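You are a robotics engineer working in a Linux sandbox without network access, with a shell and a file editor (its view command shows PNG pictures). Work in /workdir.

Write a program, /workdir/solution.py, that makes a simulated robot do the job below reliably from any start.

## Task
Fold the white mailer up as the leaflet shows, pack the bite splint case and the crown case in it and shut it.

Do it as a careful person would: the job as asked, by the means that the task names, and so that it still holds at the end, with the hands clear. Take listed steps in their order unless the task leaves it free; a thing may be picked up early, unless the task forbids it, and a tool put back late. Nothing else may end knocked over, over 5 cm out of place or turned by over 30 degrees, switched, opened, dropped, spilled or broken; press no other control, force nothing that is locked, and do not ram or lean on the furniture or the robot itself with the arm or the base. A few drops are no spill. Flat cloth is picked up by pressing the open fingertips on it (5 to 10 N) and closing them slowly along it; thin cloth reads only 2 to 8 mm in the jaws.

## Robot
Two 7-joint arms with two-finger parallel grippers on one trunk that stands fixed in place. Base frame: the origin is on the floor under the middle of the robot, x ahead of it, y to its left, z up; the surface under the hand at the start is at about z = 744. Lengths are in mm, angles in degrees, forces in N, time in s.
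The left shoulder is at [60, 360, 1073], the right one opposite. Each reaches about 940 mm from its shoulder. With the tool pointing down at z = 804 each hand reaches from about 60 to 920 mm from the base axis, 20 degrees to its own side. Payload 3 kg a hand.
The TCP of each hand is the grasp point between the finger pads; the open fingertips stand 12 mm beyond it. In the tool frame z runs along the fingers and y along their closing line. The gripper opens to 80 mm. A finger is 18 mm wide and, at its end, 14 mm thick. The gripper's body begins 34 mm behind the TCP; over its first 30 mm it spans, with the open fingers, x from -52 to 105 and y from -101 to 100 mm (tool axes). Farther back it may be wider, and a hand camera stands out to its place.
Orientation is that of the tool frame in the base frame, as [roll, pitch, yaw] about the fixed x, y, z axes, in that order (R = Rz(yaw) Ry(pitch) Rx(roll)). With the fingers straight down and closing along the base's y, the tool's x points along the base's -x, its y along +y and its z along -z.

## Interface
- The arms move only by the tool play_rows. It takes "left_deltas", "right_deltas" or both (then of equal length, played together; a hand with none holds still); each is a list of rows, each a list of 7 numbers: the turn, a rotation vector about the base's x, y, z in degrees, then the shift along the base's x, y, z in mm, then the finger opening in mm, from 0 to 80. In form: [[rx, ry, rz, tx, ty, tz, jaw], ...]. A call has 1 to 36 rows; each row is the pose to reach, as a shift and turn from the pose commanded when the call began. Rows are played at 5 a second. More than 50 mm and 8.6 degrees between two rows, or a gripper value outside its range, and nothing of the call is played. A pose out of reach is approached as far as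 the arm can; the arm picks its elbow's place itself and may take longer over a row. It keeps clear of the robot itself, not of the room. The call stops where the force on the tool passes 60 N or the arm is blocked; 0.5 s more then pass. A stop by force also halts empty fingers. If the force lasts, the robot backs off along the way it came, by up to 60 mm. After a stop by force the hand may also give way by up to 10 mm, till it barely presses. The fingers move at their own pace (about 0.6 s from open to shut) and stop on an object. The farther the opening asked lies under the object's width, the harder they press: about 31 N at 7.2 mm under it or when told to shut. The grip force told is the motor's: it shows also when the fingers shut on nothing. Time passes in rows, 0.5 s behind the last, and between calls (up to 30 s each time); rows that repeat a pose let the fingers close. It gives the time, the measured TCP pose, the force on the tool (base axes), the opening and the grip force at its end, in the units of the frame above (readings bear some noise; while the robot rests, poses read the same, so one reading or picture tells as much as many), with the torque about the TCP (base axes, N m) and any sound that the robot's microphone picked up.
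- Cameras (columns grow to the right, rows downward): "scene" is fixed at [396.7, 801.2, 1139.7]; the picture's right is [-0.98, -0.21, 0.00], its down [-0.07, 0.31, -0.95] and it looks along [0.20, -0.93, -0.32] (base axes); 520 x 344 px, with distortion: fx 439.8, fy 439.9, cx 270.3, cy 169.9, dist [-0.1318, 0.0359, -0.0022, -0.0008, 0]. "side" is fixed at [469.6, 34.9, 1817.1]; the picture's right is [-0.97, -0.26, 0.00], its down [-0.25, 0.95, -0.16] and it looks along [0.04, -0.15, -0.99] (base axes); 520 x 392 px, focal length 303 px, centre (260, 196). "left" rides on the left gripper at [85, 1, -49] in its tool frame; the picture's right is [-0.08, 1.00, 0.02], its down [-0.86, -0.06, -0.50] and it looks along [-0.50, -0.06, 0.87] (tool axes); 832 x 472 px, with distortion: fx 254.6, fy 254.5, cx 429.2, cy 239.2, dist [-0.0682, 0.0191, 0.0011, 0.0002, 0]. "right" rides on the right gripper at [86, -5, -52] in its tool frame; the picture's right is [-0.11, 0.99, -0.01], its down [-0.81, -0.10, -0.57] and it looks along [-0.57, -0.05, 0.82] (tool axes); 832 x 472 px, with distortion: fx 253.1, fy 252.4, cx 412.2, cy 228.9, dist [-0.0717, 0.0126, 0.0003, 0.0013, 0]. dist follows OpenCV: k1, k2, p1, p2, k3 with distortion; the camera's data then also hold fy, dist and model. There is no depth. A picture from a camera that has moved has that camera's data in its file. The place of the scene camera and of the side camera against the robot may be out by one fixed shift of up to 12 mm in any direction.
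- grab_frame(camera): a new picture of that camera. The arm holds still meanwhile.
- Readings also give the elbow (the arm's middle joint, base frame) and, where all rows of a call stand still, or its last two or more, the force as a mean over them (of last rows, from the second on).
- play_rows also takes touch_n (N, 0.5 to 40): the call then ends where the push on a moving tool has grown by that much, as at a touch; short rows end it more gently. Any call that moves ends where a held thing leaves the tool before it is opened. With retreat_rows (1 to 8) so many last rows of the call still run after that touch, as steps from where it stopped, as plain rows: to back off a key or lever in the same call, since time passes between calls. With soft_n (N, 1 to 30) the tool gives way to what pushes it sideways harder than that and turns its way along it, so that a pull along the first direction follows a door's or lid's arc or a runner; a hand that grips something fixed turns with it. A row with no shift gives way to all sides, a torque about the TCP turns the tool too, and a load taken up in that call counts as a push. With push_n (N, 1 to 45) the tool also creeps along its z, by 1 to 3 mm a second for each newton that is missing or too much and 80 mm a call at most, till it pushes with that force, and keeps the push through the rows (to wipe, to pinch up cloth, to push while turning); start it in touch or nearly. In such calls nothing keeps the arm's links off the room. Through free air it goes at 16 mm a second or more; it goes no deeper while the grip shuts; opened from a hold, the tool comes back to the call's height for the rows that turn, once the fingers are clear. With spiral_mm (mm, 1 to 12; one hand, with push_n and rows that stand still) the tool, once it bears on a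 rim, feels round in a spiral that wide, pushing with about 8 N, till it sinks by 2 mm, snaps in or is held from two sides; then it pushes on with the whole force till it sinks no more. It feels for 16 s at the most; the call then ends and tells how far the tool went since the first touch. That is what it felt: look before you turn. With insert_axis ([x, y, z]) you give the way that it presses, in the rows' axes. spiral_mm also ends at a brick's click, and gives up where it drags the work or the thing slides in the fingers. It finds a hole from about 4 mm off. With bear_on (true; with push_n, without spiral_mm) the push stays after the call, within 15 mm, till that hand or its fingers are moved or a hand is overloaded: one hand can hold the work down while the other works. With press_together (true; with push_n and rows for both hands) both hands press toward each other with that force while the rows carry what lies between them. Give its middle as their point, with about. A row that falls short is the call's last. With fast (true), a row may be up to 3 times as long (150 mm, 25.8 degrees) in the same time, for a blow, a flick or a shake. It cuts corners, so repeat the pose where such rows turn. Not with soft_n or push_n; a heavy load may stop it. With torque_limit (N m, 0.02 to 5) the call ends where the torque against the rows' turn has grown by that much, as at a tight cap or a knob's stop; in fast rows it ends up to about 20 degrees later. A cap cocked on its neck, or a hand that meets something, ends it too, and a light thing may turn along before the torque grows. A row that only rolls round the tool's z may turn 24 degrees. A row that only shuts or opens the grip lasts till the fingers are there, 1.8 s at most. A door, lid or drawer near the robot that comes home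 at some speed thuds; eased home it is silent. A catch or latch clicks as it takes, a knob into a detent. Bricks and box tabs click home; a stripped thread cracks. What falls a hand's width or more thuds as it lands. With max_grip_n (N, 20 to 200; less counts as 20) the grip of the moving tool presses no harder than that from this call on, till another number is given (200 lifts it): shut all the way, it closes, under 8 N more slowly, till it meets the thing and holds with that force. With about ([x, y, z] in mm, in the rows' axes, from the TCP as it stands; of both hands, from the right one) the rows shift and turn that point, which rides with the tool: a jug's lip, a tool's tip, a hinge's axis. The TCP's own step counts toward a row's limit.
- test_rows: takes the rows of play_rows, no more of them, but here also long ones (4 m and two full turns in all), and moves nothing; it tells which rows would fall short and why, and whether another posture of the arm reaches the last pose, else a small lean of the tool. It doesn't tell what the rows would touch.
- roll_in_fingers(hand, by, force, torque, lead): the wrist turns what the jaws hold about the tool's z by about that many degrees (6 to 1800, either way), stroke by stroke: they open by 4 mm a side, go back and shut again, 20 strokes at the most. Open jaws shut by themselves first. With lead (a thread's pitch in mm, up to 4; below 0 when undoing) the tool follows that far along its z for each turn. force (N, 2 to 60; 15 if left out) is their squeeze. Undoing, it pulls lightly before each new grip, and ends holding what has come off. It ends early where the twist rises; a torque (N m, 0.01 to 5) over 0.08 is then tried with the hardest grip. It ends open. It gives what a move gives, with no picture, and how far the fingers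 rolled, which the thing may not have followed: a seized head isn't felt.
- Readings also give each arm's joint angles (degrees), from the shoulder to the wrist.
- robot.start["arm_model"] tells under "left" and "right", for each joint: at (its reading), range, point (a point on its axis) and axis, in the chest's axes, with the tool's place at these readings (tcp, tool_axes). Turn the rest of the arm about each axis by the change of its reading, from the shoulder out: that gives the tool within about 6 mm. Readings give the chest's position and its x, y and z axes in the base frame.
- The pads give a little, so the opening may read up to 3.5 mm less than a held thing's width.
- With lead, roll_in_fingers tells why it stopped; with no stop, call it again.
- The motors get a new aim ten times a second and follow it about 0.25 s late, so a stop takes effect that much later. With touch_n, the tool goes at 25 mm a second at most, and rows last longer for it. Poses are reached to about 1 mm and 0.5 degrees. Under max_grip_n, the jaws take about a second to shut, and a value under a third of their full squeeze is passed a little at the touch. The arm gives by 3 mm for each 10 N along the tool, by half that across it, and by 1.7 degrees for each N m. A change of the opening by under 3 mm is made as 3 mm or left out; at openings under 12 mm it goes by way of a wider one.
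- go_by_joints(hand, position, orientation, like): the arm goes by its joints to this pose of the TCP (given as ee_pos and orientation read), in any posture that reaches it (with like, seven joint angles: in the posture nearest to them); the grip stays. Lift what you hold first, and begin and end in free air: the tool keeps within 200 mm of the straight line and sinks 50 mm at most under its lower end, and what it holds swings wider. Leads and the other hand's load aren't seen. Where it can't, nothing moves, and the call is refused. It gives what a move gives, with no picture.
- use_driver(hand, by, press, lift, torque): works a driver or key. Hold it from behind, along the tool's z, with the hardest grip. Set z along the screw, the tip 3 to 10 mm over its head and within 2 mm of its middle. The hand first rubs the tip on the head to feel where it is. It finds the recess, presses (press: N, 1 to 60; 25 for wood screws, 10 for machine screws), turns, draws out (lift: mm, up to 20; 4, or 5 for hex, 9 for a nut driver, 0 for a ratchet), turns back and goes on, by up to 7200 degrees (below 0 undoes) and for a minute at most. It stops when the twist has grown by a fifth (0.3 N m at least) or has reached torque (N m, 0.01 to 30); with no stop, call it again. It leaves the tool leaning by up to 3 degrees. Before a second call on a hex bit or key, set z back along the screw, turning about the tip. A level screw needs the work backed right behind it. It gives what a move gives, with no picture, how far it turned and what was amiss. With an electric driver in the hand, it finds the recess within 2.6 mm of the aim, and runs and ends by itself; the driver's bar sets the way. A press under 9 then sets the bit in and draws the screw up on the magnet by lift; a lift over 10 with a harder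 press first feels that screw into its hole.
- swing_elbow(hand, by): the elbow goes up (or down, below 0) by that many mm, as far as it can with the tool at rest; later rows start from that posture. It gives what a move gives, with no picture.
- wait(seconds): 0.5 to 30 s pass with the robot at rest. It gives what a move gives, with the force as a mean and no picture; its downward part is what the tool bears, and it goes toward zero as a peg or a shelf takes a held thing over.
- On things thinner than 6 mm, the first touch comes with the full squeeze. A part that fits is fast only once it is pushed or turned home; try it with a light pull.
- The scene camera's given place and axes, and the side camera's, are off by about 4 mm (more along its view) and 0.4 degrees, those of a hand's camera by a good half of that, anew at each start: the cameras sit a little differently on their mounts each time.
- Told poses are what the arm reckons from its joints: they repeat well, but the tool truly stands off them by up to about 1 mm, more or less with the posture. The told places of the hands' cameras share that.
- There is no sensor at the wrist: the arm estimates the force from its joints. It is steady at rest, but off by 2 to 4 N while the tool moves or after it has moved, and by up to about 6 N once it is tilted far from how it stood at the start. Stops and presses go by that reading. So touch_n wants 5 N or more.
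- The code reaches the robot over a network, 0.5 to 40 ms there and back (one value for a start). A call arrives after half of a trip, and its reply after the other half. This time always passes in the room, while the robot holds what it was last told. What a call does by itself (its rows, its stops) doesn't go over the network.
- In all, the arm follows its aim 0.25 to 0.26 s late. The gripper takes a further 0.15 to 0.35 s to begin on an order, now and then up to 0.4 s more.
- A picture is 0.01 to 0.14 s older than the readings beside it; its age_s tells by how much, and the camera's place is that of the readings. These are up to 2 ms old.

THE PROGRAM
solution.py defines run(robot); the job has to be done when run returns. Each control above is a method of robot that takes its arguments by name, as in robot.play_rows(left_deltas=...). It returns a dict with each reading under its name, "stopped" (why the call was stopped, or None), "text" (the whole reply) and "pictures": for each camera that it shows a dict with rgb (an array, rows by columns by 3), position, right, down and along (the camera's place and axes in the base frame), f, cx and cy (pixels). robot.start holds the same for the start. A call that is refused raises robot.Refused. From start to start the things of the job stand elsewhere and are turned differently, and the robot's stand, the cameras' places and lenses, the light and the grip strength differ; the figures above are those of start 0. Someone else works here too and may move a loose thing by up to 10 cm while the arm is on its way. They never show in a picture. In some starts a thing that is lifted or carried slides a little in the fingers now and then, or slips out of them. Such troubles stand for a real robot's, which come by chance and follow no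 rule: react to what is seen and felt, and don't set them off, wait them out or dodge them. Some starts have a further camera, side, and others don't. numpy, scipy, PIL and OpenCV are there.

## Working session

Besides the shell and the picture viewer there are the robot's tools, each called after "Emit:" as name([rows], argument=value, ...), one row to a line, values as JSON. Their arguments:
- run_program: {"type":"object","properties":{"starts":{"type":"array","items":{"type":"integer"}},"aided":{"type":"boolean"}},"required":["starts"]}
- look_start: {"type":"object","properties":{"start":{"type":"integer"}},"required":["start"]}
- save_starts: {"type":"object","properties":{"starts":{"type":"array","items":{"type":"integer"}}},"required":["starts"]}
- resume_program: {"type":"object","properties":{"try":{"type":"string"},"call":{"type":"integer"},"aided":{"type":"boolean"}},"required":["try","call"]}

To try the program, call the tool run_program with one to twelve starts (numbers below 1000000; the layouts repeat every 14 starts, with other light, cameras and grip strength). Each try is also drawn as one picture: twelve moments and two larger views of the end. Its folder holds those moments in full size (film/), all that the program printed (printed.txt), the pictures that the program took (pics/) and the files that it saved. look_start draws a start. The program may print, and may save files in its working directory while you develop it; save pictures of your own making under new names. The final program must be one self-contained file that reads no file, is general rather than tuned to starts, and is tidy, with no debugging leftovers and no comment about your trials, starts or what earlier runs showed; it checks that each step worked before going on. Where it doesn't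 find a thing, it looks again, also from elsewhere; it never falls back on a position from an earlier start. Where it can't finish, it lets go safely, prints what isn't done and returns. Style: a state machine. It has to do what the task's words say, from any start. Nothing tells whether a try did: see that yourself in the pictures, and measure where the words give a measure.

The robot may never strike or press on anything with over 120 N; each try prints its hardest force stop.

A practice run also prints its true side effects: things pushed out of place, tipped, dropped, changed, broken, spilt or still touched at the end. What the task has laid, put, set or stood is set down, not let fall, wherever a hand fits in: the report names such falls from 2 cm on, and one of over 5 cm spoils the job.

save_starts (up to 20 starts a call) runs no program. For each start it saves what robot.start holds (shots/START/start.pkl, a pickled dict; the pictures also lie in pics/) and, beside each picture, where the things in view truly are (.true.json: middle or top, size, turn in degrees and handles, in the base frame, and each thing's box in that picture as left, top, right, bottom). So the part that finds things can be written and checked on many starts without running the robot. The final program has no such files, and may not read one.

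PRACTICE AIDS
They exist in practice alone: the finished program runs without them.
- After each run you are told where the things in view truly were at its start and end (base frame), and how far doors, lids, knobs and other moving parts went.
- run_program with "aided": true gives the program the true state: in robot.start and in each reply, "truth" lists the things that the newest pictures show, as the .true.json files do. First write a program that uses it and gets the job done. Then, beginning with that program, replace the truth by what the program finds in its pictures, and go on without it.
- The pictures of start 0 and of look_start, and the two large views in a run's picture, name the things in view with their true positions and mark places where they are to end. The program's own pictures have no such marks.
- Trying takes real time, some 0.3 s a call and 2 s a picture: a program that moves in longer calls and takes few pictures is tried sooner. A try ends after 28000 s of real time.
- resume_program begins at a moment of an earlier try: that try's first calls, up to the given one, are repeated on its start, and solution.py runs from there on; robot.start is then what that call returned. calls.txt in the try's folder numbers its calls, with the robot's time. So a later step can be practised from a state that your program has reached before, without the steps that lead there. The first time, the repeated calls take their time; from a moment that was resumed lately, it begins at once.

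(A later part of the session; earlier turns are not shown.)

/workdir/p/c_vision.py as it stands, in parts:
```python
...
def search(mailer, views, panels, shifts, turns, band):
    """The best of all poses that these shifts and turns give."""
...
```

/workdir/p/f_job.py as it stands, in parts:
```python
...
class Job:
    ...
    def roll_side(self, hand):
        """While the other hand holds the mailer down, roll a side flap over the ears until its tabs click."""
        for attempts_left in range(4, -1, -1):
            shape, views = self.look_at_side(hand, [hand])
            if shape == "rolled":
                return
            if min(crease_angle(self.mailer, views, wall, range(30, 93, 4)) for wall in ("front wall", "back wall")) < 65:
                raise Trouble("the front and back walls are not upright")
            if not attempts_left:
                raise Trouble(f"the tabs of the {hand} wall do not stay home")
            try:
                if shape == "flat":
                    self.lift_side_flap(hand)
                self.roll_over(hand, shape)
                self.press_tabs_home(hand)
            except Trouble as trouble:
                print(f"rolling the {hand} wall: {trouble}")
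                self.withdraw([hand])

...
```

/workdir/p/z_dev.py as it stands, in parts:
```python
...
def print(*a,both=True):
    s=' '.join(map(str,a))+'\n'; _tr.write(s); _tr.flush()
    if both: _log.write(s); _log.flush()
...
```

```bash
cd /workdir; ./ts 466 523 066_start55 | grep -v "withdraw\|raise_elbow" | sed -E 's/ [LR][wti]=[0-9]+//g'; echo; ./ts 452 473 066_start52 | grep -v "withdraw\|raise_elbow"| sed -E 's/ [LR][wti]=[0-9]+//g'; echo;  ./ts 455 470 066_start51 | grep -v "withdraw\|raise_elbow"| sed -E 's/ [LR][wti]=[0-9]+//g'
```

```text
468 hold_rim:1360 |r 120.7,-80.3,109.4 F -1,-1,0 w79.9 | tuck=47 @0.5,0.4,-0.8 y0.5
469 hold_rim:1361 |r 90.4,-81.0,79.2 F -2,-1,-0 w79.9 | tuck=47 @0.5,0.4,-0.8 y0.5
470 hold_rim:1362 |r 90.1,-79.6,64.5 F -0,-2,5 w79.9 | tuck=47 @0.5,0.4,-0.8 y0.5
471 hold_rim:1363 |r 87.1,-76.2,62.2 F 2,-3,29 w79.5 | tuck=47 @-1.5,3.4,-0.8 y0.5
look 473 moved -2.2,3.4 0.8 L 885 @-0.3,0.0,-0.8 y-0.4 tuck=47
474 shut:1385 |l -150.7,0.5,260.1 F 1,-1,0 w44.0 |r 88.1,-80.0,62.1 F 1,-3,30 w79.5 | tuck=47 @-0.3,0.0,-0.8 y-0.4
475 shut:1388 |l -39.4,62.0,259.2 F 1,-1,-1 w44.0 |r 88.0,-80.0,62.1 F 0,-3,30 w79.9 | tuck=47 @-0.3,0.0,-0.8 y-0.4
476 shut:1389 |l -39.7,21.2,175.2 F -0,0,3 w44.0 |r 88.0,-79.9,62.1 F 1,-3,29 w79.9 | lid=12 tuck=84 @-0.3,0.0,-0.8 y-0.4
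477 shut:1389 |l -39.6,-14.0,140.2 F 0,1,5 w44.0 |r 87.9,-79.8,62.1 F 1,-2,29 w79.9 | lid=36 tuck=91 @-0.3,1.0,-0.8 y-0.4
478 shut:1391 |l -39.7,-17.0,107.8 F -0,-3,5 w47.4 |r 87.6,-79.1,62.0 F -1,0,30 w79.9 | lid=53 tuck=102 @0.7,5.0,-0.8 y-2.4
479 shut:1391 |l -39.0,-18.0,78.8 F -0,-2,6 w54.0 |r 87.4,-78.6,62.0 F 0,1,30 w79.9 | lid=75 tuck=84 @2.7,10.0,-0.8 y-5.4
480 shut:1399 |l -39.9,-32.0,66.2 F 2,2,3 w78.1 |r 87.3,-78.6,61.9 F -0,0,31 w79.9 | lid=84 tuck=58 @2.7,10.0,-0.8 y-5.4
481 shut:1401 |l -38.1,-29.4,61.8 F -4,-2,14 w77.7 |r 87.4,-78.7,62.0 F 0,1,30 w79.9 | lid=87 tuck=46 @3.7,11.0,-0.8 y-6.4
482 shut:1402 |l -38.0,-29.0,61.7 F -3,-3,14 w77.7 |r 87.6,-78.6,61.9 F 1,1,30 w79.9 | lid=87 tuck=44 @3.7,11.0,-0.8 y-6.4
483 shut:1404 |l -39.8,-32.7,68.1 F 0,-0,1 w78.1 |r 87.5,-78.6,61.9 F 1,-0,31 w79.9 | lid=82 tuck=46 @3.7,11.0,-0.8 y-6.4
484 shut:1405 |l -39.7,-32.8,127.8 F 0,0,1 w77.7 |r 87.5,-78.6,61.9 F 1,1,29 w79.9 | lid=54 tuck=49 @3.7,11.0,-0.8 y-6.4
486 shut:1404 |r 90.8,-85.8,64.8 F -3,-0,1 w79.9 | lid=54 tuck=49 @6.7,5.0,-0.8 y-6.4
487 shut:1405 |r 91.2,-86.2,123.1 F -2,0,-2 w79.9 | lid=54 tuck=49 @6.7,5.0,-0.8 y-6.4
== inspect call 488 t1102
489 inspect:1412 |l -140.4,-89.9,260.2 F 1,-0,1 w77.7 |r 140.6,-90.1,259.5 F -1,1,-0 w79.9 | lid=54 tuck=49 @6.7,5.0,-0.8 y-6
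look 492 moved 6.5,4.5 -6.8 L 1285 @0.1,0.5,-0.8 y0.4 lid=54 tuck=49
493 inspect:1414 |l -149.7,-50.1,189.6 F 1,-2,-0 w77.7 |r 150.3,-50.0,189.8 F -3,-1,-1 w79.9 | lid=54 tuck=49 @0.1,0.5,-0.8 
shape lid sprung [3142, 2059, 659, 2353] lid=54 tuck=49
== shut call 495 t1115
look 498 moved 0.2,-0.8 -0.1 L 1315 @-0.0,1.4,-0.8 y0.5 lid=54 tuck=49
499 hold_rim:1360 |r 120.2,-80.0,109.9 F -1,-2,1 w79.9 | lid=54 tuck=49 @-0.0,1.4,-0.8 y0.5
500 hold_rim:1361 |r 90.9,-80.2,80.0 F -1,-1,0 w79.9 | lid=54 tuck=49 @-0.0,1.4,-0.8 y0.5
501 hold_rim:1362 |r 90.1,-78.5,64.4 F -3,-2,6 w79.9 | lid=54 tuck=49 @-0.1,2.3,-0.8 y0.5
502 hold_rim:1363 |r 87.2,-75.9,62.4 F 1,-4,30 w79.5 | lid=54 tuck=49 @-2.3,4.1,-0.8 y0.5
look 504 moved -2.0,3.6 1.0 L 625 @-0.4,1.5,-0.8 y-0.5 lid=54 tuck=49
505 shut:1385 |l -151.3,-0.1,259.8 F -2,-0,2 w57.7 |r 87.0,-80.6,62.5 F 1,-4,29 w79.9 | lid=54 tuck=49 @-0.4,1.5,-0.8 y-0.5
506 shut:1393 |l -39.9,-60.3,172.3 F -0,-2,-0 w79.5 |r 87.0,-80.5,62.5 F -0,-3,29 w79.9 | lid=54 tuck=49 @-0.4,1.5,-0.8 y-0.5
NOTE 507 shut:1394 the left forearm leant on something, up to 29 N
507 shut:1394 |l -39.4,-13.1,103.3 F 1,-1,0 w79.9 |r 86.5,-79.1,61.9 F -0,-0,31 w79.9 | lid=45 tuck=88 @-0.6,3.5,-0.8 y-0.5
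508 shut:1394 |l -39.4,-10.3,104.3 F 1,-2,1 w79.9 |r 86.4,-79.0,61.9 F -1,0,31 w79.9 | lid=44 tuck=89 @-0.7,4.5,-0.8 y-1.5
509 shut:1396 |l -42.1,-12.7,116.2 F -4,1,14 w62.5 |r 85.9,-80.7,62.2 F -2,-4,32 w79.5 | lid=29 tuck=104 @-4.8,-4.9,-0.8 y3.
NOTE 510 shut:1396 stopped in row 7 (left hand): the force on the tool changed by as much as was asked
510 shut:1396 |l -42.2,-9.3,116.7 F 3,1,7 w60.3 |r 85.8,-80.6,62.2 F -3,-4,32 w79.5 | lid=29 tuck=107 @-4.8,-4.9,-0.8 y3.5
511 shut:1396 |l -42.0,-7.2,118.0 F -6,-1,25 w60.3 |r 85.9,-80.5,62.2 F -2,-3,32 w79.9 | lid=29 tuck=107 @-4.9,-3.9,-0.8 y3.
NOTE 512 shut:1396 stopped in row 8 (left hand): the force on the tool changed by as much as was asked
512 shut:1396 |l -41.8,-3.6,118.2 F 1,-2,10 w58.5 |r 86.1,-80.3,62.0 F -2,-3,32 w79.9 | lid=28 tuck=110 @-3.9,-3.8,-0.8 y2.5
513 shut:1396 |l -41.5,-1.4,119.2 F -8,-2,34 w58.5 |r 86.3,-80.3,62.0 F -1,-2,31 w79.9 | lid=28 tuck=109 @-4.0,-2.8,-0.8 y2.
NOTE 514 shut:1396 stopped in row 8 (left hand): the force on the tool changed by as much as was asked
514 shut:1396 |l -40.2,1.8,118.9 F -1,-1,7 w57.4 |r 86.5,-79.0,62.1 F 0,-1,32 w79.9 | lid=28 tuck=111 @-3.2,-0.8,-0.8 y1.5
shut: the tuck flap does not go in
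== inspect call 522 t1167
523 inspect:1412 |l -62.9,-23.8,268.1 F 0,-1,1 w68.5 |r 113.8,-88.6,269.1 F -2,-0,-2 w79.9 | lid=41 tuck=55 @-0.8,-4.5,-0.8 y1.5

452 hold_rim:1360 |r 121.0,-79.8,110.0 F -1,-3,2 w79.9 | tuck=47 @-0.3,-0.1,-0.3 y0.1
453 hold_rim:1361 |r 90.1,-80.1,80.1 F -2,-2,2 w79.9 | tuck=47 @-0.3,-0.1,-0.3 y0.1
454 hold_rim:1362 |r 89.9,-78.9,64.6 F -1,-2,7 w79.9 | tuck=47 @-0.3,-0.1,-0.3 y0.1
455 hold_rim:1363 |r 86.4,-75.7,62.4 F 0,-3,30 w79.9 | tuck=47 @-3.3,2.9,-0.3 y0.1
look 457 moved -2.9,3.6 0.7 L 860 @-0.4,-0.7,-0.3 y-0.6 tuck=47
458 shut:1385 |l -149.8,0.1,260.2 F -2,-0,-1 w44.0 |r 87.8,-80.0,62.3 F 1,-3,30 w79.9 | tuck=47 @-0.4,0.3,-0.3 y-0.6
459 shut:1388 |l -38.3,61.5,259.4 F -1,1,1 w44.0 |r 87.7,-79.7,62.1 F -0,-3,30 w79.9 | tuck=47 @-0.4,0.3,-0.3 y-0.6
460 shut:1389 |l -39.3,20.7,175.9 F -0,2,4 w44.0 |r 87.7,-79.6,62.1 F 0,-3,30 w79.9 | lid=11 tuck=84 @-0.4,0.3,-0.3 y-0.6
461 shut:1389 |l -39.2,-14.7,139.5 F -2,-1,5 w44.0 |r 87.6,-79.6,62.1 F -0,-2,30 w79.9 | lid=36 tuck=91 @-0.4,0.3,-0.3 y-0.6
462 shut:1391 |l -39.3,-16.1,108.0 F -2,-2,5 w47.4 |r 87.2,-78.4,61.9 F 2,0,30 w79.9 | lid=52 tuck=95 @2.6,8.3,-0.3 y-5.6
463 shut:1391 |l -38.9,-17.4,78.3 F -2,-2,4 w54.0 |r 86.9,-78.3,61.8 F 0,0,31 w79.9 | lid=76 tuck=69 @4.7,14.3,-0.3 y-8.6
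464 shut:1399 |l -39.1,-32.2,66.6 F -0,1,2 w79.2 |r 86.8,-79.0,61.8 F -0,-1,31 w79.9 | lid=83 tuck=54 @3.7,12.3,-0.3 y-8.6
465 shut:1401 |l -37.0,-29.1,61.0 F -5,-2,15 w79.2 |r 87.0,-78.8,61.8 F 0,-1,31 w79.9 | lid=87 tuck=40 @5.7,14.2,-0.3 y-9.6
466 shut:1402 |l -36.8,-28.9,60.9 F -5,-2,14 w79.5 |r 87.1,-78.8,61.8 F 1,-1,31 w79.9 | lid=87 tuck=39 @5.7,14.2,-0.3 y-9.6
467 shut:1404 |l -39.5,-32.4,67.5 F 0,1,0 w79.2 |r 87.0,-78.9,61.8 F 1,-1,31 w79.9 | lid=83 tuck=43 @4.7,13.3,-0.3 y-8.6
468 shut:1405 |l -39.2,-33.0,126.9 F -0,1,-0 w79.2 |r 86.9,-78.9,61.8 F 0,-1,32 w79.9 | lid=54 tuck=46 @4.7,13.3,-0.3 y-8.6
470 shut:1404 |r 91.3,-85.7,65.7 F -2,-2,1 w79.9 | lid=54 tuck=46 @8.6,8.2,-0.3 y-9.6
471 shut:1405 |r 92.5,-85.8,125.1 F -1,-1,2 w79.9 | lid=54 tuck=46 @8.6,8.2,-0.3 y-9.6
== inspect call 472 t1050
473 inspect:1412 |l -140.1,-90.0,259.6 F -1,1,1 w79.2 |r 140.8,-89.8,259.7 F -0,-1,0 w79.9 | lid=54 tuck=46 @8.6,8.2,-0.3 y-9.6

456 shut:1385 |l -150.6,-0.2,260.0 F 1,-1,-3 w43.9 |r 88.4,-79.0,62.0 F 1,-4,31 w79.5 | tuck=47 @-0.5,0.6,-0.5 y-0.6
457 shut:1388 |l -41.0,62.3,259.7 F 3,-1,-2 w43.9 |r 88.3,-79.0,62.0 F 1,-3,31 w79.6 | tuck=47 @-0.5,0.6,-0.5 y-0.6
458 shut:1389 |l -41.1,21.0,175.8 F 2,2,-0 w43.8 |r 88.2,-78.8,62.0 F 1,-3,30 w79.6 | lid=12 tuck=84 @-1.5,0.6,-0.5 y-0.6
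459 shut:1389 |l -41.5,-14.3,139.1 F -0,-2,1 w43.9 |r 88.2,-78.7,62.0 F 1,-2,30 w79.6 | lid=36 tuck=92 @-1.5,0.6,-0.5 y-0.6
460 shut:1391 |l -41.4,-17.1,107.6 F 3,-3,1 w47.2 |r 88.0,-78.5,62.0 F 0,-2,30 w79.6 | lid=49 tuck=112 @-1.5,0.6,-0.5 y-0.6
461 shut:1391 |l -41.1,-18.0,80.2 F 1,-4,4 w54.1 |r 87.7,-78.3,62.0 F 1,-2,32 w79.8 | lid=71 tuck=111 @-1.5,2.6,-0.5 y-0.6
462 shut:1399 |l -41.2,-32.0,67.0 F 2,3,-0 w79.2 |r 87.5,-78.2,62.0 F 0,-1,33 w79.8 | lid=82 tuck=97 @-2.5,1.6,-0.5 y-0.6
463 shut:1401 |l -38.6,-28.9,57.5 F -4,-5,13 w78.8 |r 87.4,-78.0,62.0 F -0,1,31 w80.0 | lid=92 tuck=88 @-1.5,2.6,-0.5 y-0.6
464 shut:1402 |l -38.5,-28.5,57.5 F -4,-4,12 w78.9 |r 87.4,-77.9,62.0 F -0,1,31 w80.0 | lid=92 tuck=88 @-1.5,2.6,-0.5 y-0.6
465 shut:1404 |l -39.2,-32.1,61.4 F 3,0,-2 w79.0 |r 87.4,-77.7,62.0 F -0,0,32 w80.0 | lid=91 tuck=88 @-1.5,2.6,-0.5 y-0.6
466 shut:1405 |l -39.4,-32.3,121.8 F 2,0,-3 w79.0 |r 87.4,-77.9,62.0 F 0,1,31 w80.0 | lid=91 tuck=88 @-1.5,2.6,-0.5 y-0.6
468 shut:1404 |r 91.1,-83.0,64.8 F -3,4,-1 w80.0 | lid=91 tuck=88 @0.5,0.6,-0.5 y-1.6
469 shut:1405 |r 91.0,-83.9,125.3 F -2,4,-0 w80.0 | lid=91 tuck=88 @0.5,0.6,-0.5 y-1.6
== inspect call 470 t1066
```

```bash
cd /workdir && ./tr 508 524 066_start53 | sed -E 's/ [LR][wti]=[0-9]+//g' | cut -c1-200; ./tr 340 350 066_start55 | sed -E 's/ [LR][wti]=[0-9]+//g' | cut -c1-200; sed -n 1,82p p/b_model.py
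```

```text
  508 hold_rim:1360 |r 120.4,-79.5,110.7 F 0,-0,-1 w79.9 e317,1368 j4,25 | tuck=47 @-1.0,-0.1,-0.4 y-0.2
  509 hold_rim:1361 |r 90.6,-80.1,79.3 F 2,-0,1 w79.9 e305,1349 j8,24 | tuck=47 @-1.0,-0.1,-0.4 y-0.2
  510 hold_rim:1362 |r 90.6,-79.2,64.3 F 1,-3,8 w79.5 e303,1341 j7,24 | tuck=47 @-1.0,-0.1,-0.4 y-0.2
  511 hold_rim:1363 |r 88.3,-77.2,62.3 F 4,-8,28 w78.4 e303,1338 j7,25 | tuck=47 @-2.0,0.9,-0.4 y-0.2
  512 go_home:756 |l -140.1,-90.3,260.2 F -0,2,0 w15.9 e348,1399 j29,-0 |r 88.3,-77.3,62.2 F 5,-8,28 w78.7 e303,1338 j7,25 | tuck=47 @-2.0,0.9,-0.4 y-0.2
  look 513 moved -0.6,1.5 0.7 L 515 @-1.4,-0.6,-0.4 y-0.9 tuck=47
  514 shut:1385 |l -150.3,0.1,259.6 F 1,2,-0 w43.9 e340,1394 j31,-9 |r 88.0,-79.9,62.2 F 5,-7,28 w78.8 e303,1338 j7,25 | tuck=47 @-1.3,0.4,-0.4 y-0.9
  515 shut:1388 |l -39.5,62.0,259.7 F 1,1,1 w43.9 e283,1364 j34,-5 |r 87.5,-79.4,62.1 F 5,-7,29 w78.7 e302,1338 j7,25 | tuck=47 @-1.3,0.4,-0.4 y-0.9
  516 shut:1389 |l -39.7,20.5,176.0 F -2,1,2 w43.8 e270,1355 j34,-2 |r 87.5,-79.2,62.1 F 5,-7,30 w78.8 e303,1338 j7,25 | lid=12 tuck=83 @-1.3,0.4,-0.4 y-0.9
  517 shut:1389 |l -39.8,-15.0,140.0 F -2,-1,5 w44.0 e261,1352 j36,-1 |r 87.6,-79.0,62.1 F 5,-7,29 w78.8 e303,1338 j7,25 | lid=36 tuck=90 @-1.3,0.4,-0.4 y-0.9
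  518 shut:1391 |l -39.3,-17.7,107.1 F -2,-2,2 w47.9 e253,1338 j32,4 |r 87.1,-78.5,62.2 F 4,-5,29 w79.2 e303,1338 j7,25 | lid=51 tuck=108 @-1.3,2.4,-0.4 y-0.9
  519 shut:1391 |l -39.0,-19.2,81.0 F -1,-4,6 w52.9 e247,1325 j30,6 |r 86.9,-78.4,62.1 F 4,-4,29 w79.4 e303,1337 j7,25 | lid=72 tuck=107 @-1.3,2.4,-0.4 y-0.9
  520 shut:1399 |l -39.0,-32.6,67.6 F -0,-0,4 w79.2 e244,1321 j30,8 |r 86.9,-78.3,62.0 F 4,-4,29 w79.4 e303,1338 j7,25 | lid=81 tuck=98 @-1.3,2.4,-0.4 y-0.9
  NOTE 521 shut:1401 stopped in row 4 (left hand): the arm was blocked (hand on something outside); the commanded pose is now the measured one
  521 shut:1401 |l -38.4,-32.3,60.6 F 1,2,0 w79.2 e242,1317 j30,8 |r 86.9,-78.3,62.0 F 4,-4,28 w79.4 e303,1338 j7,25 | lid=90 tuck=90 @-1.3,2.4,-0.4 y-0.9
  NOTE 522 shut:1401 stopped in row 2 (left hand): the arm was blocked (arm near the other arm); the commanded pose is now the measured one
  522 shut:1401 |l -38.2,-32.0,61.0 F 1,1,1 w79.3 e242,1317 j30,8 |r 86.9,-78.3,62.0 F 4,-4,29 w79.4 e303,1338 j7,25 | lid=90 tuck=90 @-1.3,2.4,-0.4 y-0.9
  NOTE 523 shut:1401 stopped in row 3 (left hand): the arm was blocked (hand on something outside); the commanded pose is now the measured one
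  523 shut:1401 |l -38.1,-31.5,60.2 F 0,0,0 w79.3 e242,1316 j30,8 |r 86.9,-78.3,62.0 F 4,-4,29 w79.5 e303,1338 j7,25 | lid=91 tuck=89 @-1.3,2.4,-0.4 y-0.9
shut: stopped in row 3 (left hand): the arm was blocked (hand on something outside); the commanded pose is now the measured one
  524 withdraw:807 |l -38.2,-31.3,60.1 F 0,0,0 w79.3 e242,1316 j30,8 |r 86.9,-78.2,62.0 F 4,-4,29 w79.4 e303,1338 j7,25 | lid=91 tuck=89 @-1.3,2.4,-0.4 y-0.9
  340 hold_rim:1360 |r 122.6,-80.5,110.6 F -3,-0,-1 w79.5 e307,1374 j27,-4 | @-0.2,0.8,-0.8 y0.4
  341 hold_rim:1361 |r 92.7,-80.3,80.8 F -1,-0,1 w79.5 e282,1358 j30,-3 | @-0.2,0.8,-0.8 y0.4
  342 hold_rim:1362 |r 92.0,-79.9,64.1 F -2,-2,4 w79.5 e276,1349 j29,-1 | @-0.2,0.8,-0.8 y0.4
  343 hold_rim:1363 |r 88.9,-76.8,61.8 F 2,-4,28 w79.5 e274,1346 j28,2 | @-2.2,2.8,-0.8 y0.4
  NOTE 344 slide:1222 the left forearm leant on something, up to 9 N
  NOTE 344 slide:1222 stopped in row 10 (right hand): the force on the tool passed its limit at 60 N (the readings are from after the stop); the commanded pose is now the measured one
  344 slide:1222 |l -33.0,0.1,104.9 F -2,3,0 w0.0 e297,1268 j2,41 | @-4.2,7.8,-0.8 y0.4
  NOTE 345 slide:1222 the right forearm leant on something, up to 21 N
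  345 slide:1222 |r 86.0,-70.4,59.4 F -1,-4,28 w79.5 e277,1343 j23,7 | @-5.2,11.8,-0.8 y0.4
  NOTE 346 slide:1222 the left forearm leant on something, up to 26 N
  NOTE 346 slide:1222 stopped in row 1 (left hand): the arm was blocked (arm near the other arm); the commanded pose is now the measured one
  346 slide:1222 |l -32.6,-2.4,106.9 F -1,-0,1 w0.0 e307,1262 j-1,45 |r 84.4,-70.0,59.4 F -3,-1,30 w79.9 e277,1342 j23,8 | @-7.2,11.7,-0.8 y0.4
  NOTE 347 slide:1222 the left forearm leant on something, up to 9 N
  347 slide:1222 |l -33.2,-0.6,70.0 F -1,-1,0 w0.0 e316,1233 j-4,48 |r 83.7,-69.5,59.2 F 0,-4,32 w79.5 e277,1342 j23,8 | @-8.2,11.7,-0.8 y0.4
  NOTE 348 slide:1223 stopped in row 17 (left hand): the force on the tool changed by as much as was asked; the commanded pose now lies on the row's line, as far along as the tool got
  348 slide:1223 |l -33.6,-0.9,25.3 F 1,1,1 w0.0 e311,1205 j-2,45 |r 83.7,-69.4,59.2 F 0,-3,32 w79.5 e277,1342 j23,8 | @-8.2,11.7,-0.8 y0.4
  349 slide:1224 |l -33.4,0.0,24.9 F 0,-1,6 w0.0 e311,1205 j-2,45 |r 83.7,-69.4,59.2 F 0,-3,31 w79.9 e277,1342 j23,8 | @-8.2,11.7,-0.8 y0.4
  350 slide:1225 |l -43.5,-0.8,24.9 F 2,0,7 w0.0 e318,1210 j-3,45 |r 83.7,-69.4,59.2 F -0,-3,31 w79.9 e277,1342 j23,8 | @-8.2,11.7,-0.8 y0.4
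# ---------------------------------------------------------------- the mailer

CARD = 3.0  # thickness; the creases lie in the card's middle plane


def cutting_pattern():
    """name: (parent panel, point on the crease, crease direction, corners when flat)."""
    def both_halves(half):
        return half + [(-x, y) for x, y in reversed(half)]

    panels = {
        "floor": (None, None, None, both_halves([(88.3, -56.5), (88.3, 56.5)])),
        "front wall": ("floor", (0, -56.5), -X, both_halves([(85, -119.3), (85, -56.5)])),
        "back wall": ("floor", (0, 56.5), X, both_halves([(85, 56.5), (85, 119.3)])),
        "lid": ("back wall", (0, 119.3), X, both_halves([(77, 119.3), (77, 229.1)])),
        "tuck flap": ("lid", (0, 229.1), X, both_halves([(71.5, 229.1), (71.5, 266), (65.5, 278.5), (53, 284.5)])),
    }
    ear = [(85, 59.5), (136, 59.5), (136, 102), (112, 116), (85, 118)]
    wing = [(77, 121.5), (95, 127.5), (114, 145), (129.5, 168), (129.5, 203), (77, 222)]
    tabbed = [(158.2, -53), (218.5, -50.5), (218.5, -40), (221.2, -39), (221.2, -20), (218.5, -19)]
    for hand, s in SIDE.items():
        for name, parent, corners in (
                ("outer wall", "floor", [(88.3, -57), (151.3, -57), (151.3, 57), (88.3, 57)]),
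                ("wall top", f"{hand} outer wall", [(151.3, -53), (158.2, -53), (158.2, 53), (151.3, 53)]),
                ("inner wall", f"{hand} wall top", tabbed + [(x, -y) for x, y in reversed(tabbed)]),
                ("front ear", "front wall", [(x, -y) for x, y in reversed(ear)]),
                ("back ear", "back wall", ear),
                ("wing", "lid", wing)):
            panels[f"{hand} {name}"] = (parent, (s * corners[0][0], 0), -s * Y,
                                        [(s * x, y) for x, y in corners][::s])
    return panels


PANELS = cutting_pattern()
BLANK = np.array([(x, y, 0) for *_, corners in PANELS.values() for x, y in corners])


class Mailer:
    """Where the mailer is believed to be, and how far each crease is bent."""

    def __init__(self, origin, yaw, angles=()):
        self.origin, self.yaw, self.angles = np.array(origin, float), yaw, dict(angles)

    @property
    def axes(self):
        return turn(Z, self.yaw)

    def to_base(self, points):
        return self.origin + np.asarray(points, float) @ self.axes.T

    def from_base(self, points):
        return (points - self.origin) @ self.axes

    def bent(self, panel, angle):
        return Mailer(self.origin, self.yaw, {**self.angles, panel: angle})

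    def lies_flat(self, panel):
        return panel == "floor" or not self.angles.get(panel) and self.lies_flat(PANELS[panel][0])

    def folded(self, panel, flat_points, z=CARD / 2):
        """Carry points of the flat pattern along with their panel; gives the mailer's frame."""
        points = np.column_stack([flat_points, np.full(len(flat_points), z)])
        while panel != "floor":
            parent, crease, direction, _ = PANELS[panel]
            pivot = np.array([*crease, CARD / 2])
            points = pivot + (points - pivot) @ turn(direction, self.angles.get(panel, 0)).T
            panel = parent
        return points

    def rims(self, panels, spacing, out=0.0, along=0.0, z=CARD / 2):
        """Points spaced along the panels' edges, moved out of the panel and along the edge."""
        points = []
        for panel in panels:
            corners, flat = np.array(PANELS[panel][3]), []
            for a, b in zip(corners, np.roll(corners, -1, axis=0)):
                count, way = round(np.linalg.norm(b - a) / spacing), unit(b - a)
                shift = along * way + out * np.array([way[1], -way[0]])
                flat += [a + (b - a) * (k + 0.5) / count + shift for k in range(count)]
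            points.append(self.folded(panel, np.reshape(flat, (-1, 2)), z))
        return np.vstack(points)
```

```bash
cd /workdir && ./ts 240 322 066_start50 | grep -v "withdraw\|raise_elbow" | sed -E 's/ \|l -13[0-9.,-]+ F [0-9,-]+ w0.0//; s/press_tabs_home/pt/' | awk 'NR<42 || NR%4==0'
```

```text
look 241 moved -0.7,-1.6 0.7 L 580 @0.6,0.4,-0.2 y-0.2 F=54 lid=-2
242 raise_back_wall:1070 |r 85.0,18.3,34.7 F -0,-6,15 w2.9 | @0.6,0.4,-0.2 y-0.2
243 raise_back_wall:1071 |r 85.0,18.3,34.6 F -0,-5,15 w2.9 | @0.6,0.4,-0.2 y-0.2
244 raise_back_wall:1072 |r 85.0,18.3,34.4 F -0,-5,14 w2.9 | F=92 @0.6,0.4,-0.2 y-0.2
245 raise_back_wall:1073 |r 85.0,18.3,34.5 F -0,-3,13 w2.9 | F=92 @0.6,0.4,-0.2 y-0.2
246 let_ear_go:1050 |r 85.1,17.7,34.9 F 0,1,-2 w15.7 | F=92 @0.6,0.4,-0.2 y-0.2
247 let_ear_go:1051 |r 86.2,18.6,118.1 F 0,3,-0 w15.7 | @0.6,0.4,-0.2 y-0.2
== roll_first_side call 247 t568
look 249 moved 1.0,0.1 -0.2 L 640 @-0.5,0.3,-0.2 y-0.1 F=92
shape right outer wall flat [1533, 2989, 3167] F=92
250 lift_side_flap:1133 |r 244.0,-3.3,69.3 F -1,1,-1 w0.0 | F=92 @-0.5,0.3,-0.2 y-0.1
251 lift_side_flap:1134 |r 243.3,-4.0,14.9 F -1,1,-1 w0.0 | F=92 @-0.5,0.3,-0.2 y-0.1
252 lift_side_flap:1135 |r 231.6,-3.5,0.1 F 10,-1,4 w0.0 | F=92 @-0.5,0.3,-0.2 y-0.1
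253 lift_side_flap:1136 |r 209.5,-3.0,42.4 F 3,1,0 w0.0 | Rt=12 Ri=36 @-0.5,0.3,-0.2 y-0.1
254 lift_side_flap:1137 |r 209.4,-3.1,42.4 F 3,1,1 w0.0 | Rt=13 Ri=37 @-0.5,0.3,-0.2 y-0.1
255 lift_side_flap:1138 |r 234.2,-3.7,35.5 F -1,2,-1 w0.0 | F=92 Ri=18 @-0.5,0.3,-0.2 y-0.1
256 roll_over:1160 |r 237.3,-3.5,9.3 F -1,0,-3 w0.0 | F=92 Ri=18 @-0.5,0.3,-0.2 y-0.1
257 roll_over:1161 |r 137.2,-3.4,74.1 F 1,-0,-1 w60.0 | Ro=58 Rt=12 Ri=62 @-0.5,0.3,-0.2 y-0.1
258 roll_over:1161 |r 79.8,-3.7,67.0 F 0,0,1 w64.1 | F=92 Rt=12 Ri=64 @-0.5,0.3,-0.2 y-0.1
259 roll_over:1171 |r 62.1,-3.7,61.8 F -1,1,-1 w66.1 | F=92 Rt=12 Ri=74 @-0.5,0.3,-0.2 y-0.1
260 roll_over:1171 |r 66.2,-3.8,35.8 F -2,2,1 w48.4 | F=92 Rt=13 Ri=112 @-0.5,0.3,-0.2 y-0.1
NOTE 261 roll_over:1171 stopped in row 9 (right hand): the held thing left the tool
261 roll_over:1171 |r 77.4,-3.8,28.4 F -4,-1,1 w21.8 | F=92 Rt=19 Ri=138 @-0.5,0.3,-0.2 y-0.1
262 roll_over:1171 |r 77.4,-3.7,28.4 F -4,-0,1 w24.1 | Rt=20 Ri=137 @-0.5,0.3,-0.2 y-0.1
263 roll_over:1171 |r 79.2,-4.1,28.8 F -12,-1,1 w18.3 | Rt=27 Ri=135 @-0.5,0.3,-0.2 y-0.1
264 pt:1182 |r 84.4,-3.7,25.9 F -8,1,-1 w8.7 | Rt=58 Ri=122 @-0.5,0.3,-0.2 y-0.1
265 pt:1183 |r 84.2,-3.8,26.1 F -3,0,-1 w15.1 | Rt=55 Ri=120 @-0.5,0.3,-0.2 y-0.1
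266 pt:1184 |r 83.8,-4.5,26.6 F -3,1,-1 w11.6 | Rt=55 Ri=122 @-0.5,0.3,-0.2 y-0.1
267 pt:1188 |r 83.5,-3.7,23.1 F -3,-5,10 w11.3 | Rt=56 Ri=121 @-0.5,1.3,-0.2 y-0.1
268 pt:1188 |r 83.3,-3.5,21.8 F -1,-10,29 w11.9 | Rt=70 Ri=107 @-0.5,1.3,-0.2 y-0.1
269 pt:1188 |r 83.3,-3.3,21.7 F 1,-12,38 w11.9 | Rt=70 Ri=106 @-0.5,1.3,-0.2 y-0.1
270 pt:1188 |r 83.3,-3.3,21.7 F -1,-9,29 w11.9 | Rt=70 Ri=107 @-0.5,1.3,-0.2 y-0.1
271 pt:1188 |r 83.5,-3.2,21.7 F -1,-10,28 w14.8 | Rt=70 Ri=106 @-0.5,1.3,-0.2 y-0.1
272 pt:1188 |r 83.2,-3.0,21.7 F 1,-13,38 w14.8 | Rt=71 Ri=106 @-0.5,1.3,-0.2 y-0.1
273 pt:1188 |r 82.9,-2.7,21.7 F 3,-15,45 w14.8 | Rt=71 Ri=106 @-0.5,1.3,-0.2 y-0.1
274 pt:1188 |r 83.8,-2.4,22.0 F 2,-7,26 w10.7 | Rt=70 Ri=108 @-0.5,1.3,-0.2 y-0.1
275 pt:1188 |r 83.6,-2.2,21.9 F 2,-8,31 w14.5 | Rt=70 Ri=108 @-0.5,1.3,-0.2 y-0.1
276 pt:1188 |r 83.9,-2.1,21.9 F 2,-10,36 w10.4 | Rt=70 Ri=108 @-0.5,1.3,-0.2 y-0.1
277 pt:1188 |r 83.7,-2.0,21.9 F 2,-8,37 w15.4 | Rt=70 Ri=108 @-0.5,1.3,-0.2 y-0.1
278 pt:1188 |r 83.9,-1.9,21.9 F 3,-10,43 w10.1 | Rt=70 Ri=109 @-0.5,1.3,-0.2 y-0.1
279 pt:1188 |r 83.5,-1.9,21.7 F 4,-11,44 w15.1 | Rt=70 Ri=108 @-0.5,1.3,-0.2 y-0.1
282 pt:1183 |r 84.1,-6.3,22.7 F -0,1,1 w15.4 | LBe=97 Rt=64 Ri=111 @-0.5,1.3,-0.2 y-0.1
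286 pt:1188 |r 83.8,-5.5,21.6 F 6,-13,39 w11.0 | Rt=70 Ri=108 @-0.5,1.3,-0.2 y-0.1
290 pt:1188 |r 83.2,-5.0,21.8 F 8,-12,45 w14.8 | LBe=97 Rt=70 Ri=108 @-0.5,1.3,-0.2 y-0.1
294 pt:1188 |r 83.3,-4.6,21.9 F 6,-9,36 w15.1 | LBe=97 Rt=70 Ri=109 @-1.5,2.2,-0.2 y-0.1
298 pt:1182 |r 84.4,-7.0,22.2 F -6,2,0 w9.3 | LBe=97 Rt=69 Ri=111 @-0.5,2.3,-0.2 y-0.1
302 pt:1188 |r 84.0,-6.5,21.8 F 3,-8,28 w11.3 | LBe=97 Rt=70 Ri=108 @-0.5,2.3,-0.2 y-0.1
306 pt:1188 |r 83.7,-5.9,21.9 F 4,-11,38 w15.4 | LBe=97 Rt=70 Ri=108 @-0.5,2.3,-0.2 y-0.1
310 pt:1188 |r 84.1,-5.5,21.8 F 4,-11,35 w9.9 | LFe=97 LBe=97 Rt=70 Ri=109 @-0.5,2.3,-0.2 y0.9
314 pt:1189 |r 84.4,-6.2,21.8 F -3,6,9 w14.8 | LFe=97 LBe=97 Rt=70 Ri=109 @-0.5,3.3,-0.2 y0.9
look 319 moved 0.4,2.5 0.7 L 565 @-0.9,0.8,-0.2 y0.3 LFe=97 LBe=98
322 roll_over:1171 |r 62.5,-3.5,61.5 F -0,-1,-2 w65.8 | LFe=97 LBe=98 Ro=85 Rt=41 Ri=77 @-0.9,0.8,-0.2 y0.3
```

```bash
cd /workdir && cat > tabs.py <<'E'
import glob,re,sys,os
for r in sorted(sum((glob.glob('runs/'+a) for a in sys.argv[1:]),[])):
    out=[];cur=None;seen=0
    for l in open(r+'/trace.txt'):
        if 'press_tabs_home' not in l:
            if cur: out.append(cur)
            cur=None; seen=0; continue
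        if cur is None: cur=''
        if seen: continue
        if 'click' in l: cur+=' CLICK'; seen=1; continue
        if 'NOTE' in l: continue
        m=[m for m in re.finditer(r'\|([lr]) (\S+),(\S+),(\S+) F (\S+),(\S+),(\S+) w(\S+)',l) if 15<float(m[4])<35]
        if not m: continue
        m=m[0]; H=m[1].upper(); g=lambda k:int((re.search(H+k+r'=(\d+)',l) or [0,90])[1])
        if not cur: cur=H
        cur+=f" {m[7]}/{float(m[8]):.0f}:{g('t')}{g('t')+g('i')-180:+d}"
    for c in out[:3]: print(os.path.basename(r)[:3],r.split('start')[1],c[:215])
E
python tabs.py '060*' '062*' '065*' '066*'
```

```text
060 12 R 2/9:63+0 -0/15:60-6 -1/11:60-3 10/11:66-2 31/11:69-3 38/11:70-2 27/11:70-2 29/15:70-2 38/15:70-2 45/15:70-3 28/9:70+0 30/15:72-1 38/9:75+0 CLICK
060 12 L -1/9:57-1 -1/15:54-5 -2/11:54-4 10/11:61-2 29/12:70-3 38/12:70-3 29/12:70-3 28/15:70-2 38/15:70-3 44/15:70-3 29/9:72+0 CLICK
060 13 R -0/9:58+0 -2/15:53-6 -2/11:54-3 10/11:55-4 30/12:70-4 37/12:71-4 27/12:70-4 28/16:70-5 36/16:71-4 45/16:71-4 31/10:69-2 31/15:72-1 37/9:73+0 CLICK
060 13 L -1/9:58-1 -1/15:54-5 -2/11:54-4 10/11:58-4 29/12:70-3 38/12:70-4 27/12:70-3 29/15:70-3 38/15:70-3 44/15:70-3 32/9:72+0 CLICK
060 8 R 1/9:69+0 6/9:69+0 1/15:68-5 0/11:68-3 11/11:70-2 29/11:70-2 38/11:70-2 29/11:70-2 26/15:70-3 38/15:70-3 44/15:71-2 30/9:71+0 CLICK
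060 8 L 1/9:58-1 1/15:52-6 -0/11:55-3 9/11:67-2 30/11:70-2 38/11:70-2 28/11:70-2 29/15:70-2 38/15:70-2 46/15:70-2 30/9:72+0 CLICK
060 9 L 0/9:58-1 1/15:53-5 1/12:54-4 10/12:56-4 31/12:70-3 38/12:70-4 28/12:70-3 29/16:69-4 37/16:70-3 44/16:70-4 30/10:70-2 29/16:69-2 37/10:69-1 37/15:69-2 45/10:69-1 44/15:69-2 12/15:69-2 4/9:68+0 2/15:64-5 2/10:64-2 1
060 9 R 0/9:58+0 -1/15:52-6 -0/12:53-5 10/12:56-3 30/12:70-4 37/12:71-3 28/12:70-4 28/16:70-4 36/16:70-4 45/16:70-4 30/10:70-1 31/15:69-2 33/10:69-1 CLICK
062 11 R 8/9:73+0 0/15:69-2 0/11:69-2 10/11:70-2 29/11:70-3 38/12:70-3 29/11:70-3 29/15:70-2 38/15:70-2 45/15:70-2 28/9:73+0 CLICK
062 11 L 3/9:57+0 2/15:54-4 2/11:55-3 11/11:62-2 29/11:70-2 38/11:70-3 27/11:70-2 29/15:70-3 38/15:70-2 44/15:70-2 30/9:72+0 CLICK
062 26 R 0/9:57-1 0/15:53-6 -0/12:53-4 10/12:54-4 29/13:66-4 3/9:69+0 37/9:69+0 25/9:69+0 28/15:70-2 37/15:70-3 43/15:70-3 30/10:69-2 29/15:70-1 36/9:70+0 CLICK
062 26 L -0/9:57-1 -2/15:51-5 -2/12:52-4 12/11:56-3 29/12:70-3 37/12:70-3 26/12:70-3 29/15:70-4 37/15:70-3 45/15:70-3 29/10:70-1 30/15:69-2 36/10:69-1 CLICK
062 27 R 5/9:74+0 2/15:73-1 2/11:73-1 CLICK
062 27 L 0/9:57-1 -1/15:52-5 -0/11:53-4 -0/11:54-4 10/11:56-3 30/12:70-3 37/12:70-3 28/12:70-3 28/15:70-3 39/15:70-3 45/15:70-3 30/9:75+0 CLICK
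062 3 L 4/9:70+0 9/9:70+0 2/15:69-5 1/11:70-2 8/12:70-2 29/12:70-3 37/12:70-3 28/12:70-3 28/15:71-3 37/15:70-3 45/15:70-3 28/9:73+1 CLICK
062 3 R 2/9:59+0 0/15:53-5 -0/11:54-4 8/11:57-3 30/12:70-3 37/12:70-3 26/12:70-3 28/15:70-3 39/15:70-3 45/15:70-3 30/9:72+0 CLICK
065 42 R 1/9:57-1 0/15:55-5 0/11:55-3 11/11:56-3 31/12:70-3 37/12:70-3 27/12:70-3 29/15:70-4 39/15:71-3 44/15:71-3 29/9:70+0 32/15:72-1 38/9:73+1 CLICK
065 42 L 2/9:57-1 2/15:53-4 1/11:54-3 10/11:57-3 30/11:70-2 37/12:70-2 28/11:70-2 28/16:70-3 38/16:70-3 45/16:70-2 30/9:72+0 CLICK
065 43 R 4/9:74+0 -2/15:73-1 -2/11:73-1 CLICK
065 43 L 1/9:58+0 0/15:52-6 1/12:52-5 11/12:55-4 30/13:70-5 39/13:71-4 28/13:70-5 28/16:71-4 38/16:70-4 45/16:70-5 29/10:69-1 CLICK
065 44 L 4/9:69+0 -0/15:68-5 -2/11:69-2 9/11:70-2 30/11:70-3 38/11:70-3 28/11:70-3 29/15:70-3 40/15:70-2 46/15:70-2 29/9:75+0 CLICK
065 44 R 4/9:58-1 3/15:55-5 2/11:55-3 10/11:65-3 32/12:70-3 37/12:70-3 28/11:70-2 28/15:70-3 38/15:70-2 44/15:70-2 32/9:70+0 CLICK
065 45 L 6/9:70+0 0/15:69-5 2/12:70-3 9/12:70-3 30/12:70-3 38/12:70-3 26/12:70-3 28/15:71-3 38/15:70-3 46/15:70-3 30/9:72+0 CLICK
065 45 R 6/9:58-1 4/15:54-6 2/11:54-4 10/11:56-4 31/12:70-3 37/12:70-4 28/12:70-3 28/15:70-3 37/15:70-3 44/15:70-3 29/9:73+1 CLICK
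065 46 L 3/9:57-1 1/15:53-6 -1/11:53-4 11/11:55-4 29/12:70-3 36/12:70-3 29/12:70-3 28/15:70-4 40/15:70-4 45/15:71-3 29/9:70+1 31/15:70-1 39/9:70+0 37/15:72-1 44/9:73+0 CLICK
065 46 R 1/9:57-1 1/15:51-6 -1/11:53-4 11/11:56-3 29/12:70-3 38/12:70-4 29/12:70-3 28/15:70-3 37/15:70-3 44/15:70-3 29/9:69+0 CLICK
065 47 L 2/9:68+0 -1/15:67-5 -2/11:68-2 10/11:69-2 30/11:70-1 38/11:70-1 29/11:70-1 29/15:70-2 38/15:70-2 45/15:70-2 29/9:71+1 CLICK
065 47 R 4/9:59+0 0/15:53-5 0/11:55-3 9/11:62-3 31/12:70-3 37/12:70-3 28/12:70-3 28/14:70-3 38/14:70-2 45/14:70-3 6/9:70+0 CLICK
066 48 R 6/9:70+0 0/15:68-5 -0/11:69-2 10/11:70-1 30/11:70-1 37/11:70-1 30/11:70-2 27/15:70-2 36/15:70-2 46/15:70-2 30/9:72+0 CLICK
066 48 L 4/9:59+0 1/15:53-5 1/11:54-4 9/11:58-3 30/12:70-3 37/12:70-3 29/12:70-3 28/15:70-3 37/15:70-3 46/15:70-3 30/9:70+0 CLICK
066 49 R 5/12:71-6 -0/15:70-1 -0/11:69-2 9/11:70-1 31/11:70-1 38/11:70-1 29/11:70-1 29/15:69-2 38/15:70-1 44/15:70-2 27/9:73+0 CLICK
066 49 L -1/9:57-1 -3/15:52-5 -3/11:54-4 9/11:57-3 31/12:70-3 38/12:70-3 29/12:70-3 29/15:70-3 37/15:70-3 44/15:70-3 30/9:72+0 CLICK
066 50 R -1/9:58+0 -1/15:55-5 -1/12:55-3 10/11:56-3 29/12:70-3 38/12:70-4 29/12:70-3 28/15:70-4 38/15:71-3 45/15:71-3 26/11:70-2 31/14:70-2 36/10:70-2 37/15:70-2 43/10:70-1 44/15:70-2 8/15:70-1 1/9:69+0 1/15:64-5 1/10:64-2
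066 50 R -1/9:59+0 -2/15:58-5 -2/11:58-2 10/11:68-3 30/12:70-3 37/12:71-3 30/12:70-3 27/15:70-3 39/15:71-3 46/15:71-3 28/11:70-2 31/15:70-3 36/11:70-2 36/15:70-3 46/10:70-2 44/15:70-2 7/15:70-2 -2/9:69+0 -1/15:64-5 -0/10:6
066 50 R -1/9:59+0 -2/15:57-5 -1/11:57-3 9/11:68-2 30/12:70-3 37/12:70-3 27/11:70-2 29/15:70-3 39/15:71-2 44/15:71-3 32/11:70-2 30/15:70-3 36/10:70-2 38/15:70-2 44/10:70-2 43/15:70-2 9/15:70-2 -0/9:68+0 -0/15:64-5 1/10:64-
066 51 R 6/9:68+0 -0/15:67-5 -0/11:68-2 10/11:70-1 30/11:70-2 39/12:70-2 30/11:70-2 30/15:70-2 38/15:70-2 45/15:70-2 29/9:73+1 CLICK
066 51 L -0/9:58-1 -3/15:55-5 -3/11:55-3 9/11:68-3 32/12:70-3 38/12:70-3 26/12:70-3 28/15:70-2 36/15:70-3 45/15:70-3 29/9:72+0 CLICK
066 52 L 4/9:69+0 -0/15:70-4 -0/12:70-3 10/12:70-3 30/12:70-3 39/12:70-3 29/12:70-3 29/15:71-3 38/15:71-3 46/15:71-3 29/9:72+0 CLICK
066 52 R 0/9:60+0 1/15:54-5 0/11:57-2 9/11:66-1 29/11:70-1 39/11:70-1 28/11:69-2 28/15:70-1 37/15:70-2 44/15:70-2 30/9:72+0 CLICK
066 53 R -0/9:58+0 -0/15:54-5 0/12:54-4 10/12:55-4 31/13:70-5 38/13:70-5 28/13:70-6 28/16:71-5 37/16:72-5 44/16:72-6 29/13:71-5 31/15:72-5 38/13:71-5 37/15:72-5 41/13:71-5 45/15:72-5 9/15:71-5 2/9:69+0 2/15:65-5 2/11:65-2 
066 53 L 1/9:59+0 0/15:52-5 -1/12:52-5 10/9:59+0 31/9:62+0 36/9:71+0 29/9:73+1 CLICK
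066 54 R 5/9:69+0 0/15:66-6 1/12:67-2 10/11:70-2 30/12:70-2 39/12:70-2 28/11:70-2 27/15:70-2 40/15:70-2 47/15:70-2 30/9:72+1 CLICK
066 54 L 2/9:59-1 -0/15:55-5 -2/12:56-2 11/11:69-2 30/11:69-2 37/11:70-1 28/11:69-2 30/15:69-2 37/15:70-2 45/15:70-2 0/9:78+0 CLICK
066 55 R 4/9:71+0 -0/15:71-1 0/11:71-1 CLICK
066 55 L 4/9:71+1 -0/16:72-6 1/12:70-4 9/13:70-4 29/13:70-4 38/13:70-4 27/13:70-4 28/16:71-4 36/16:71-4 44/16:70-4 31/9:73+0 CLICK
```

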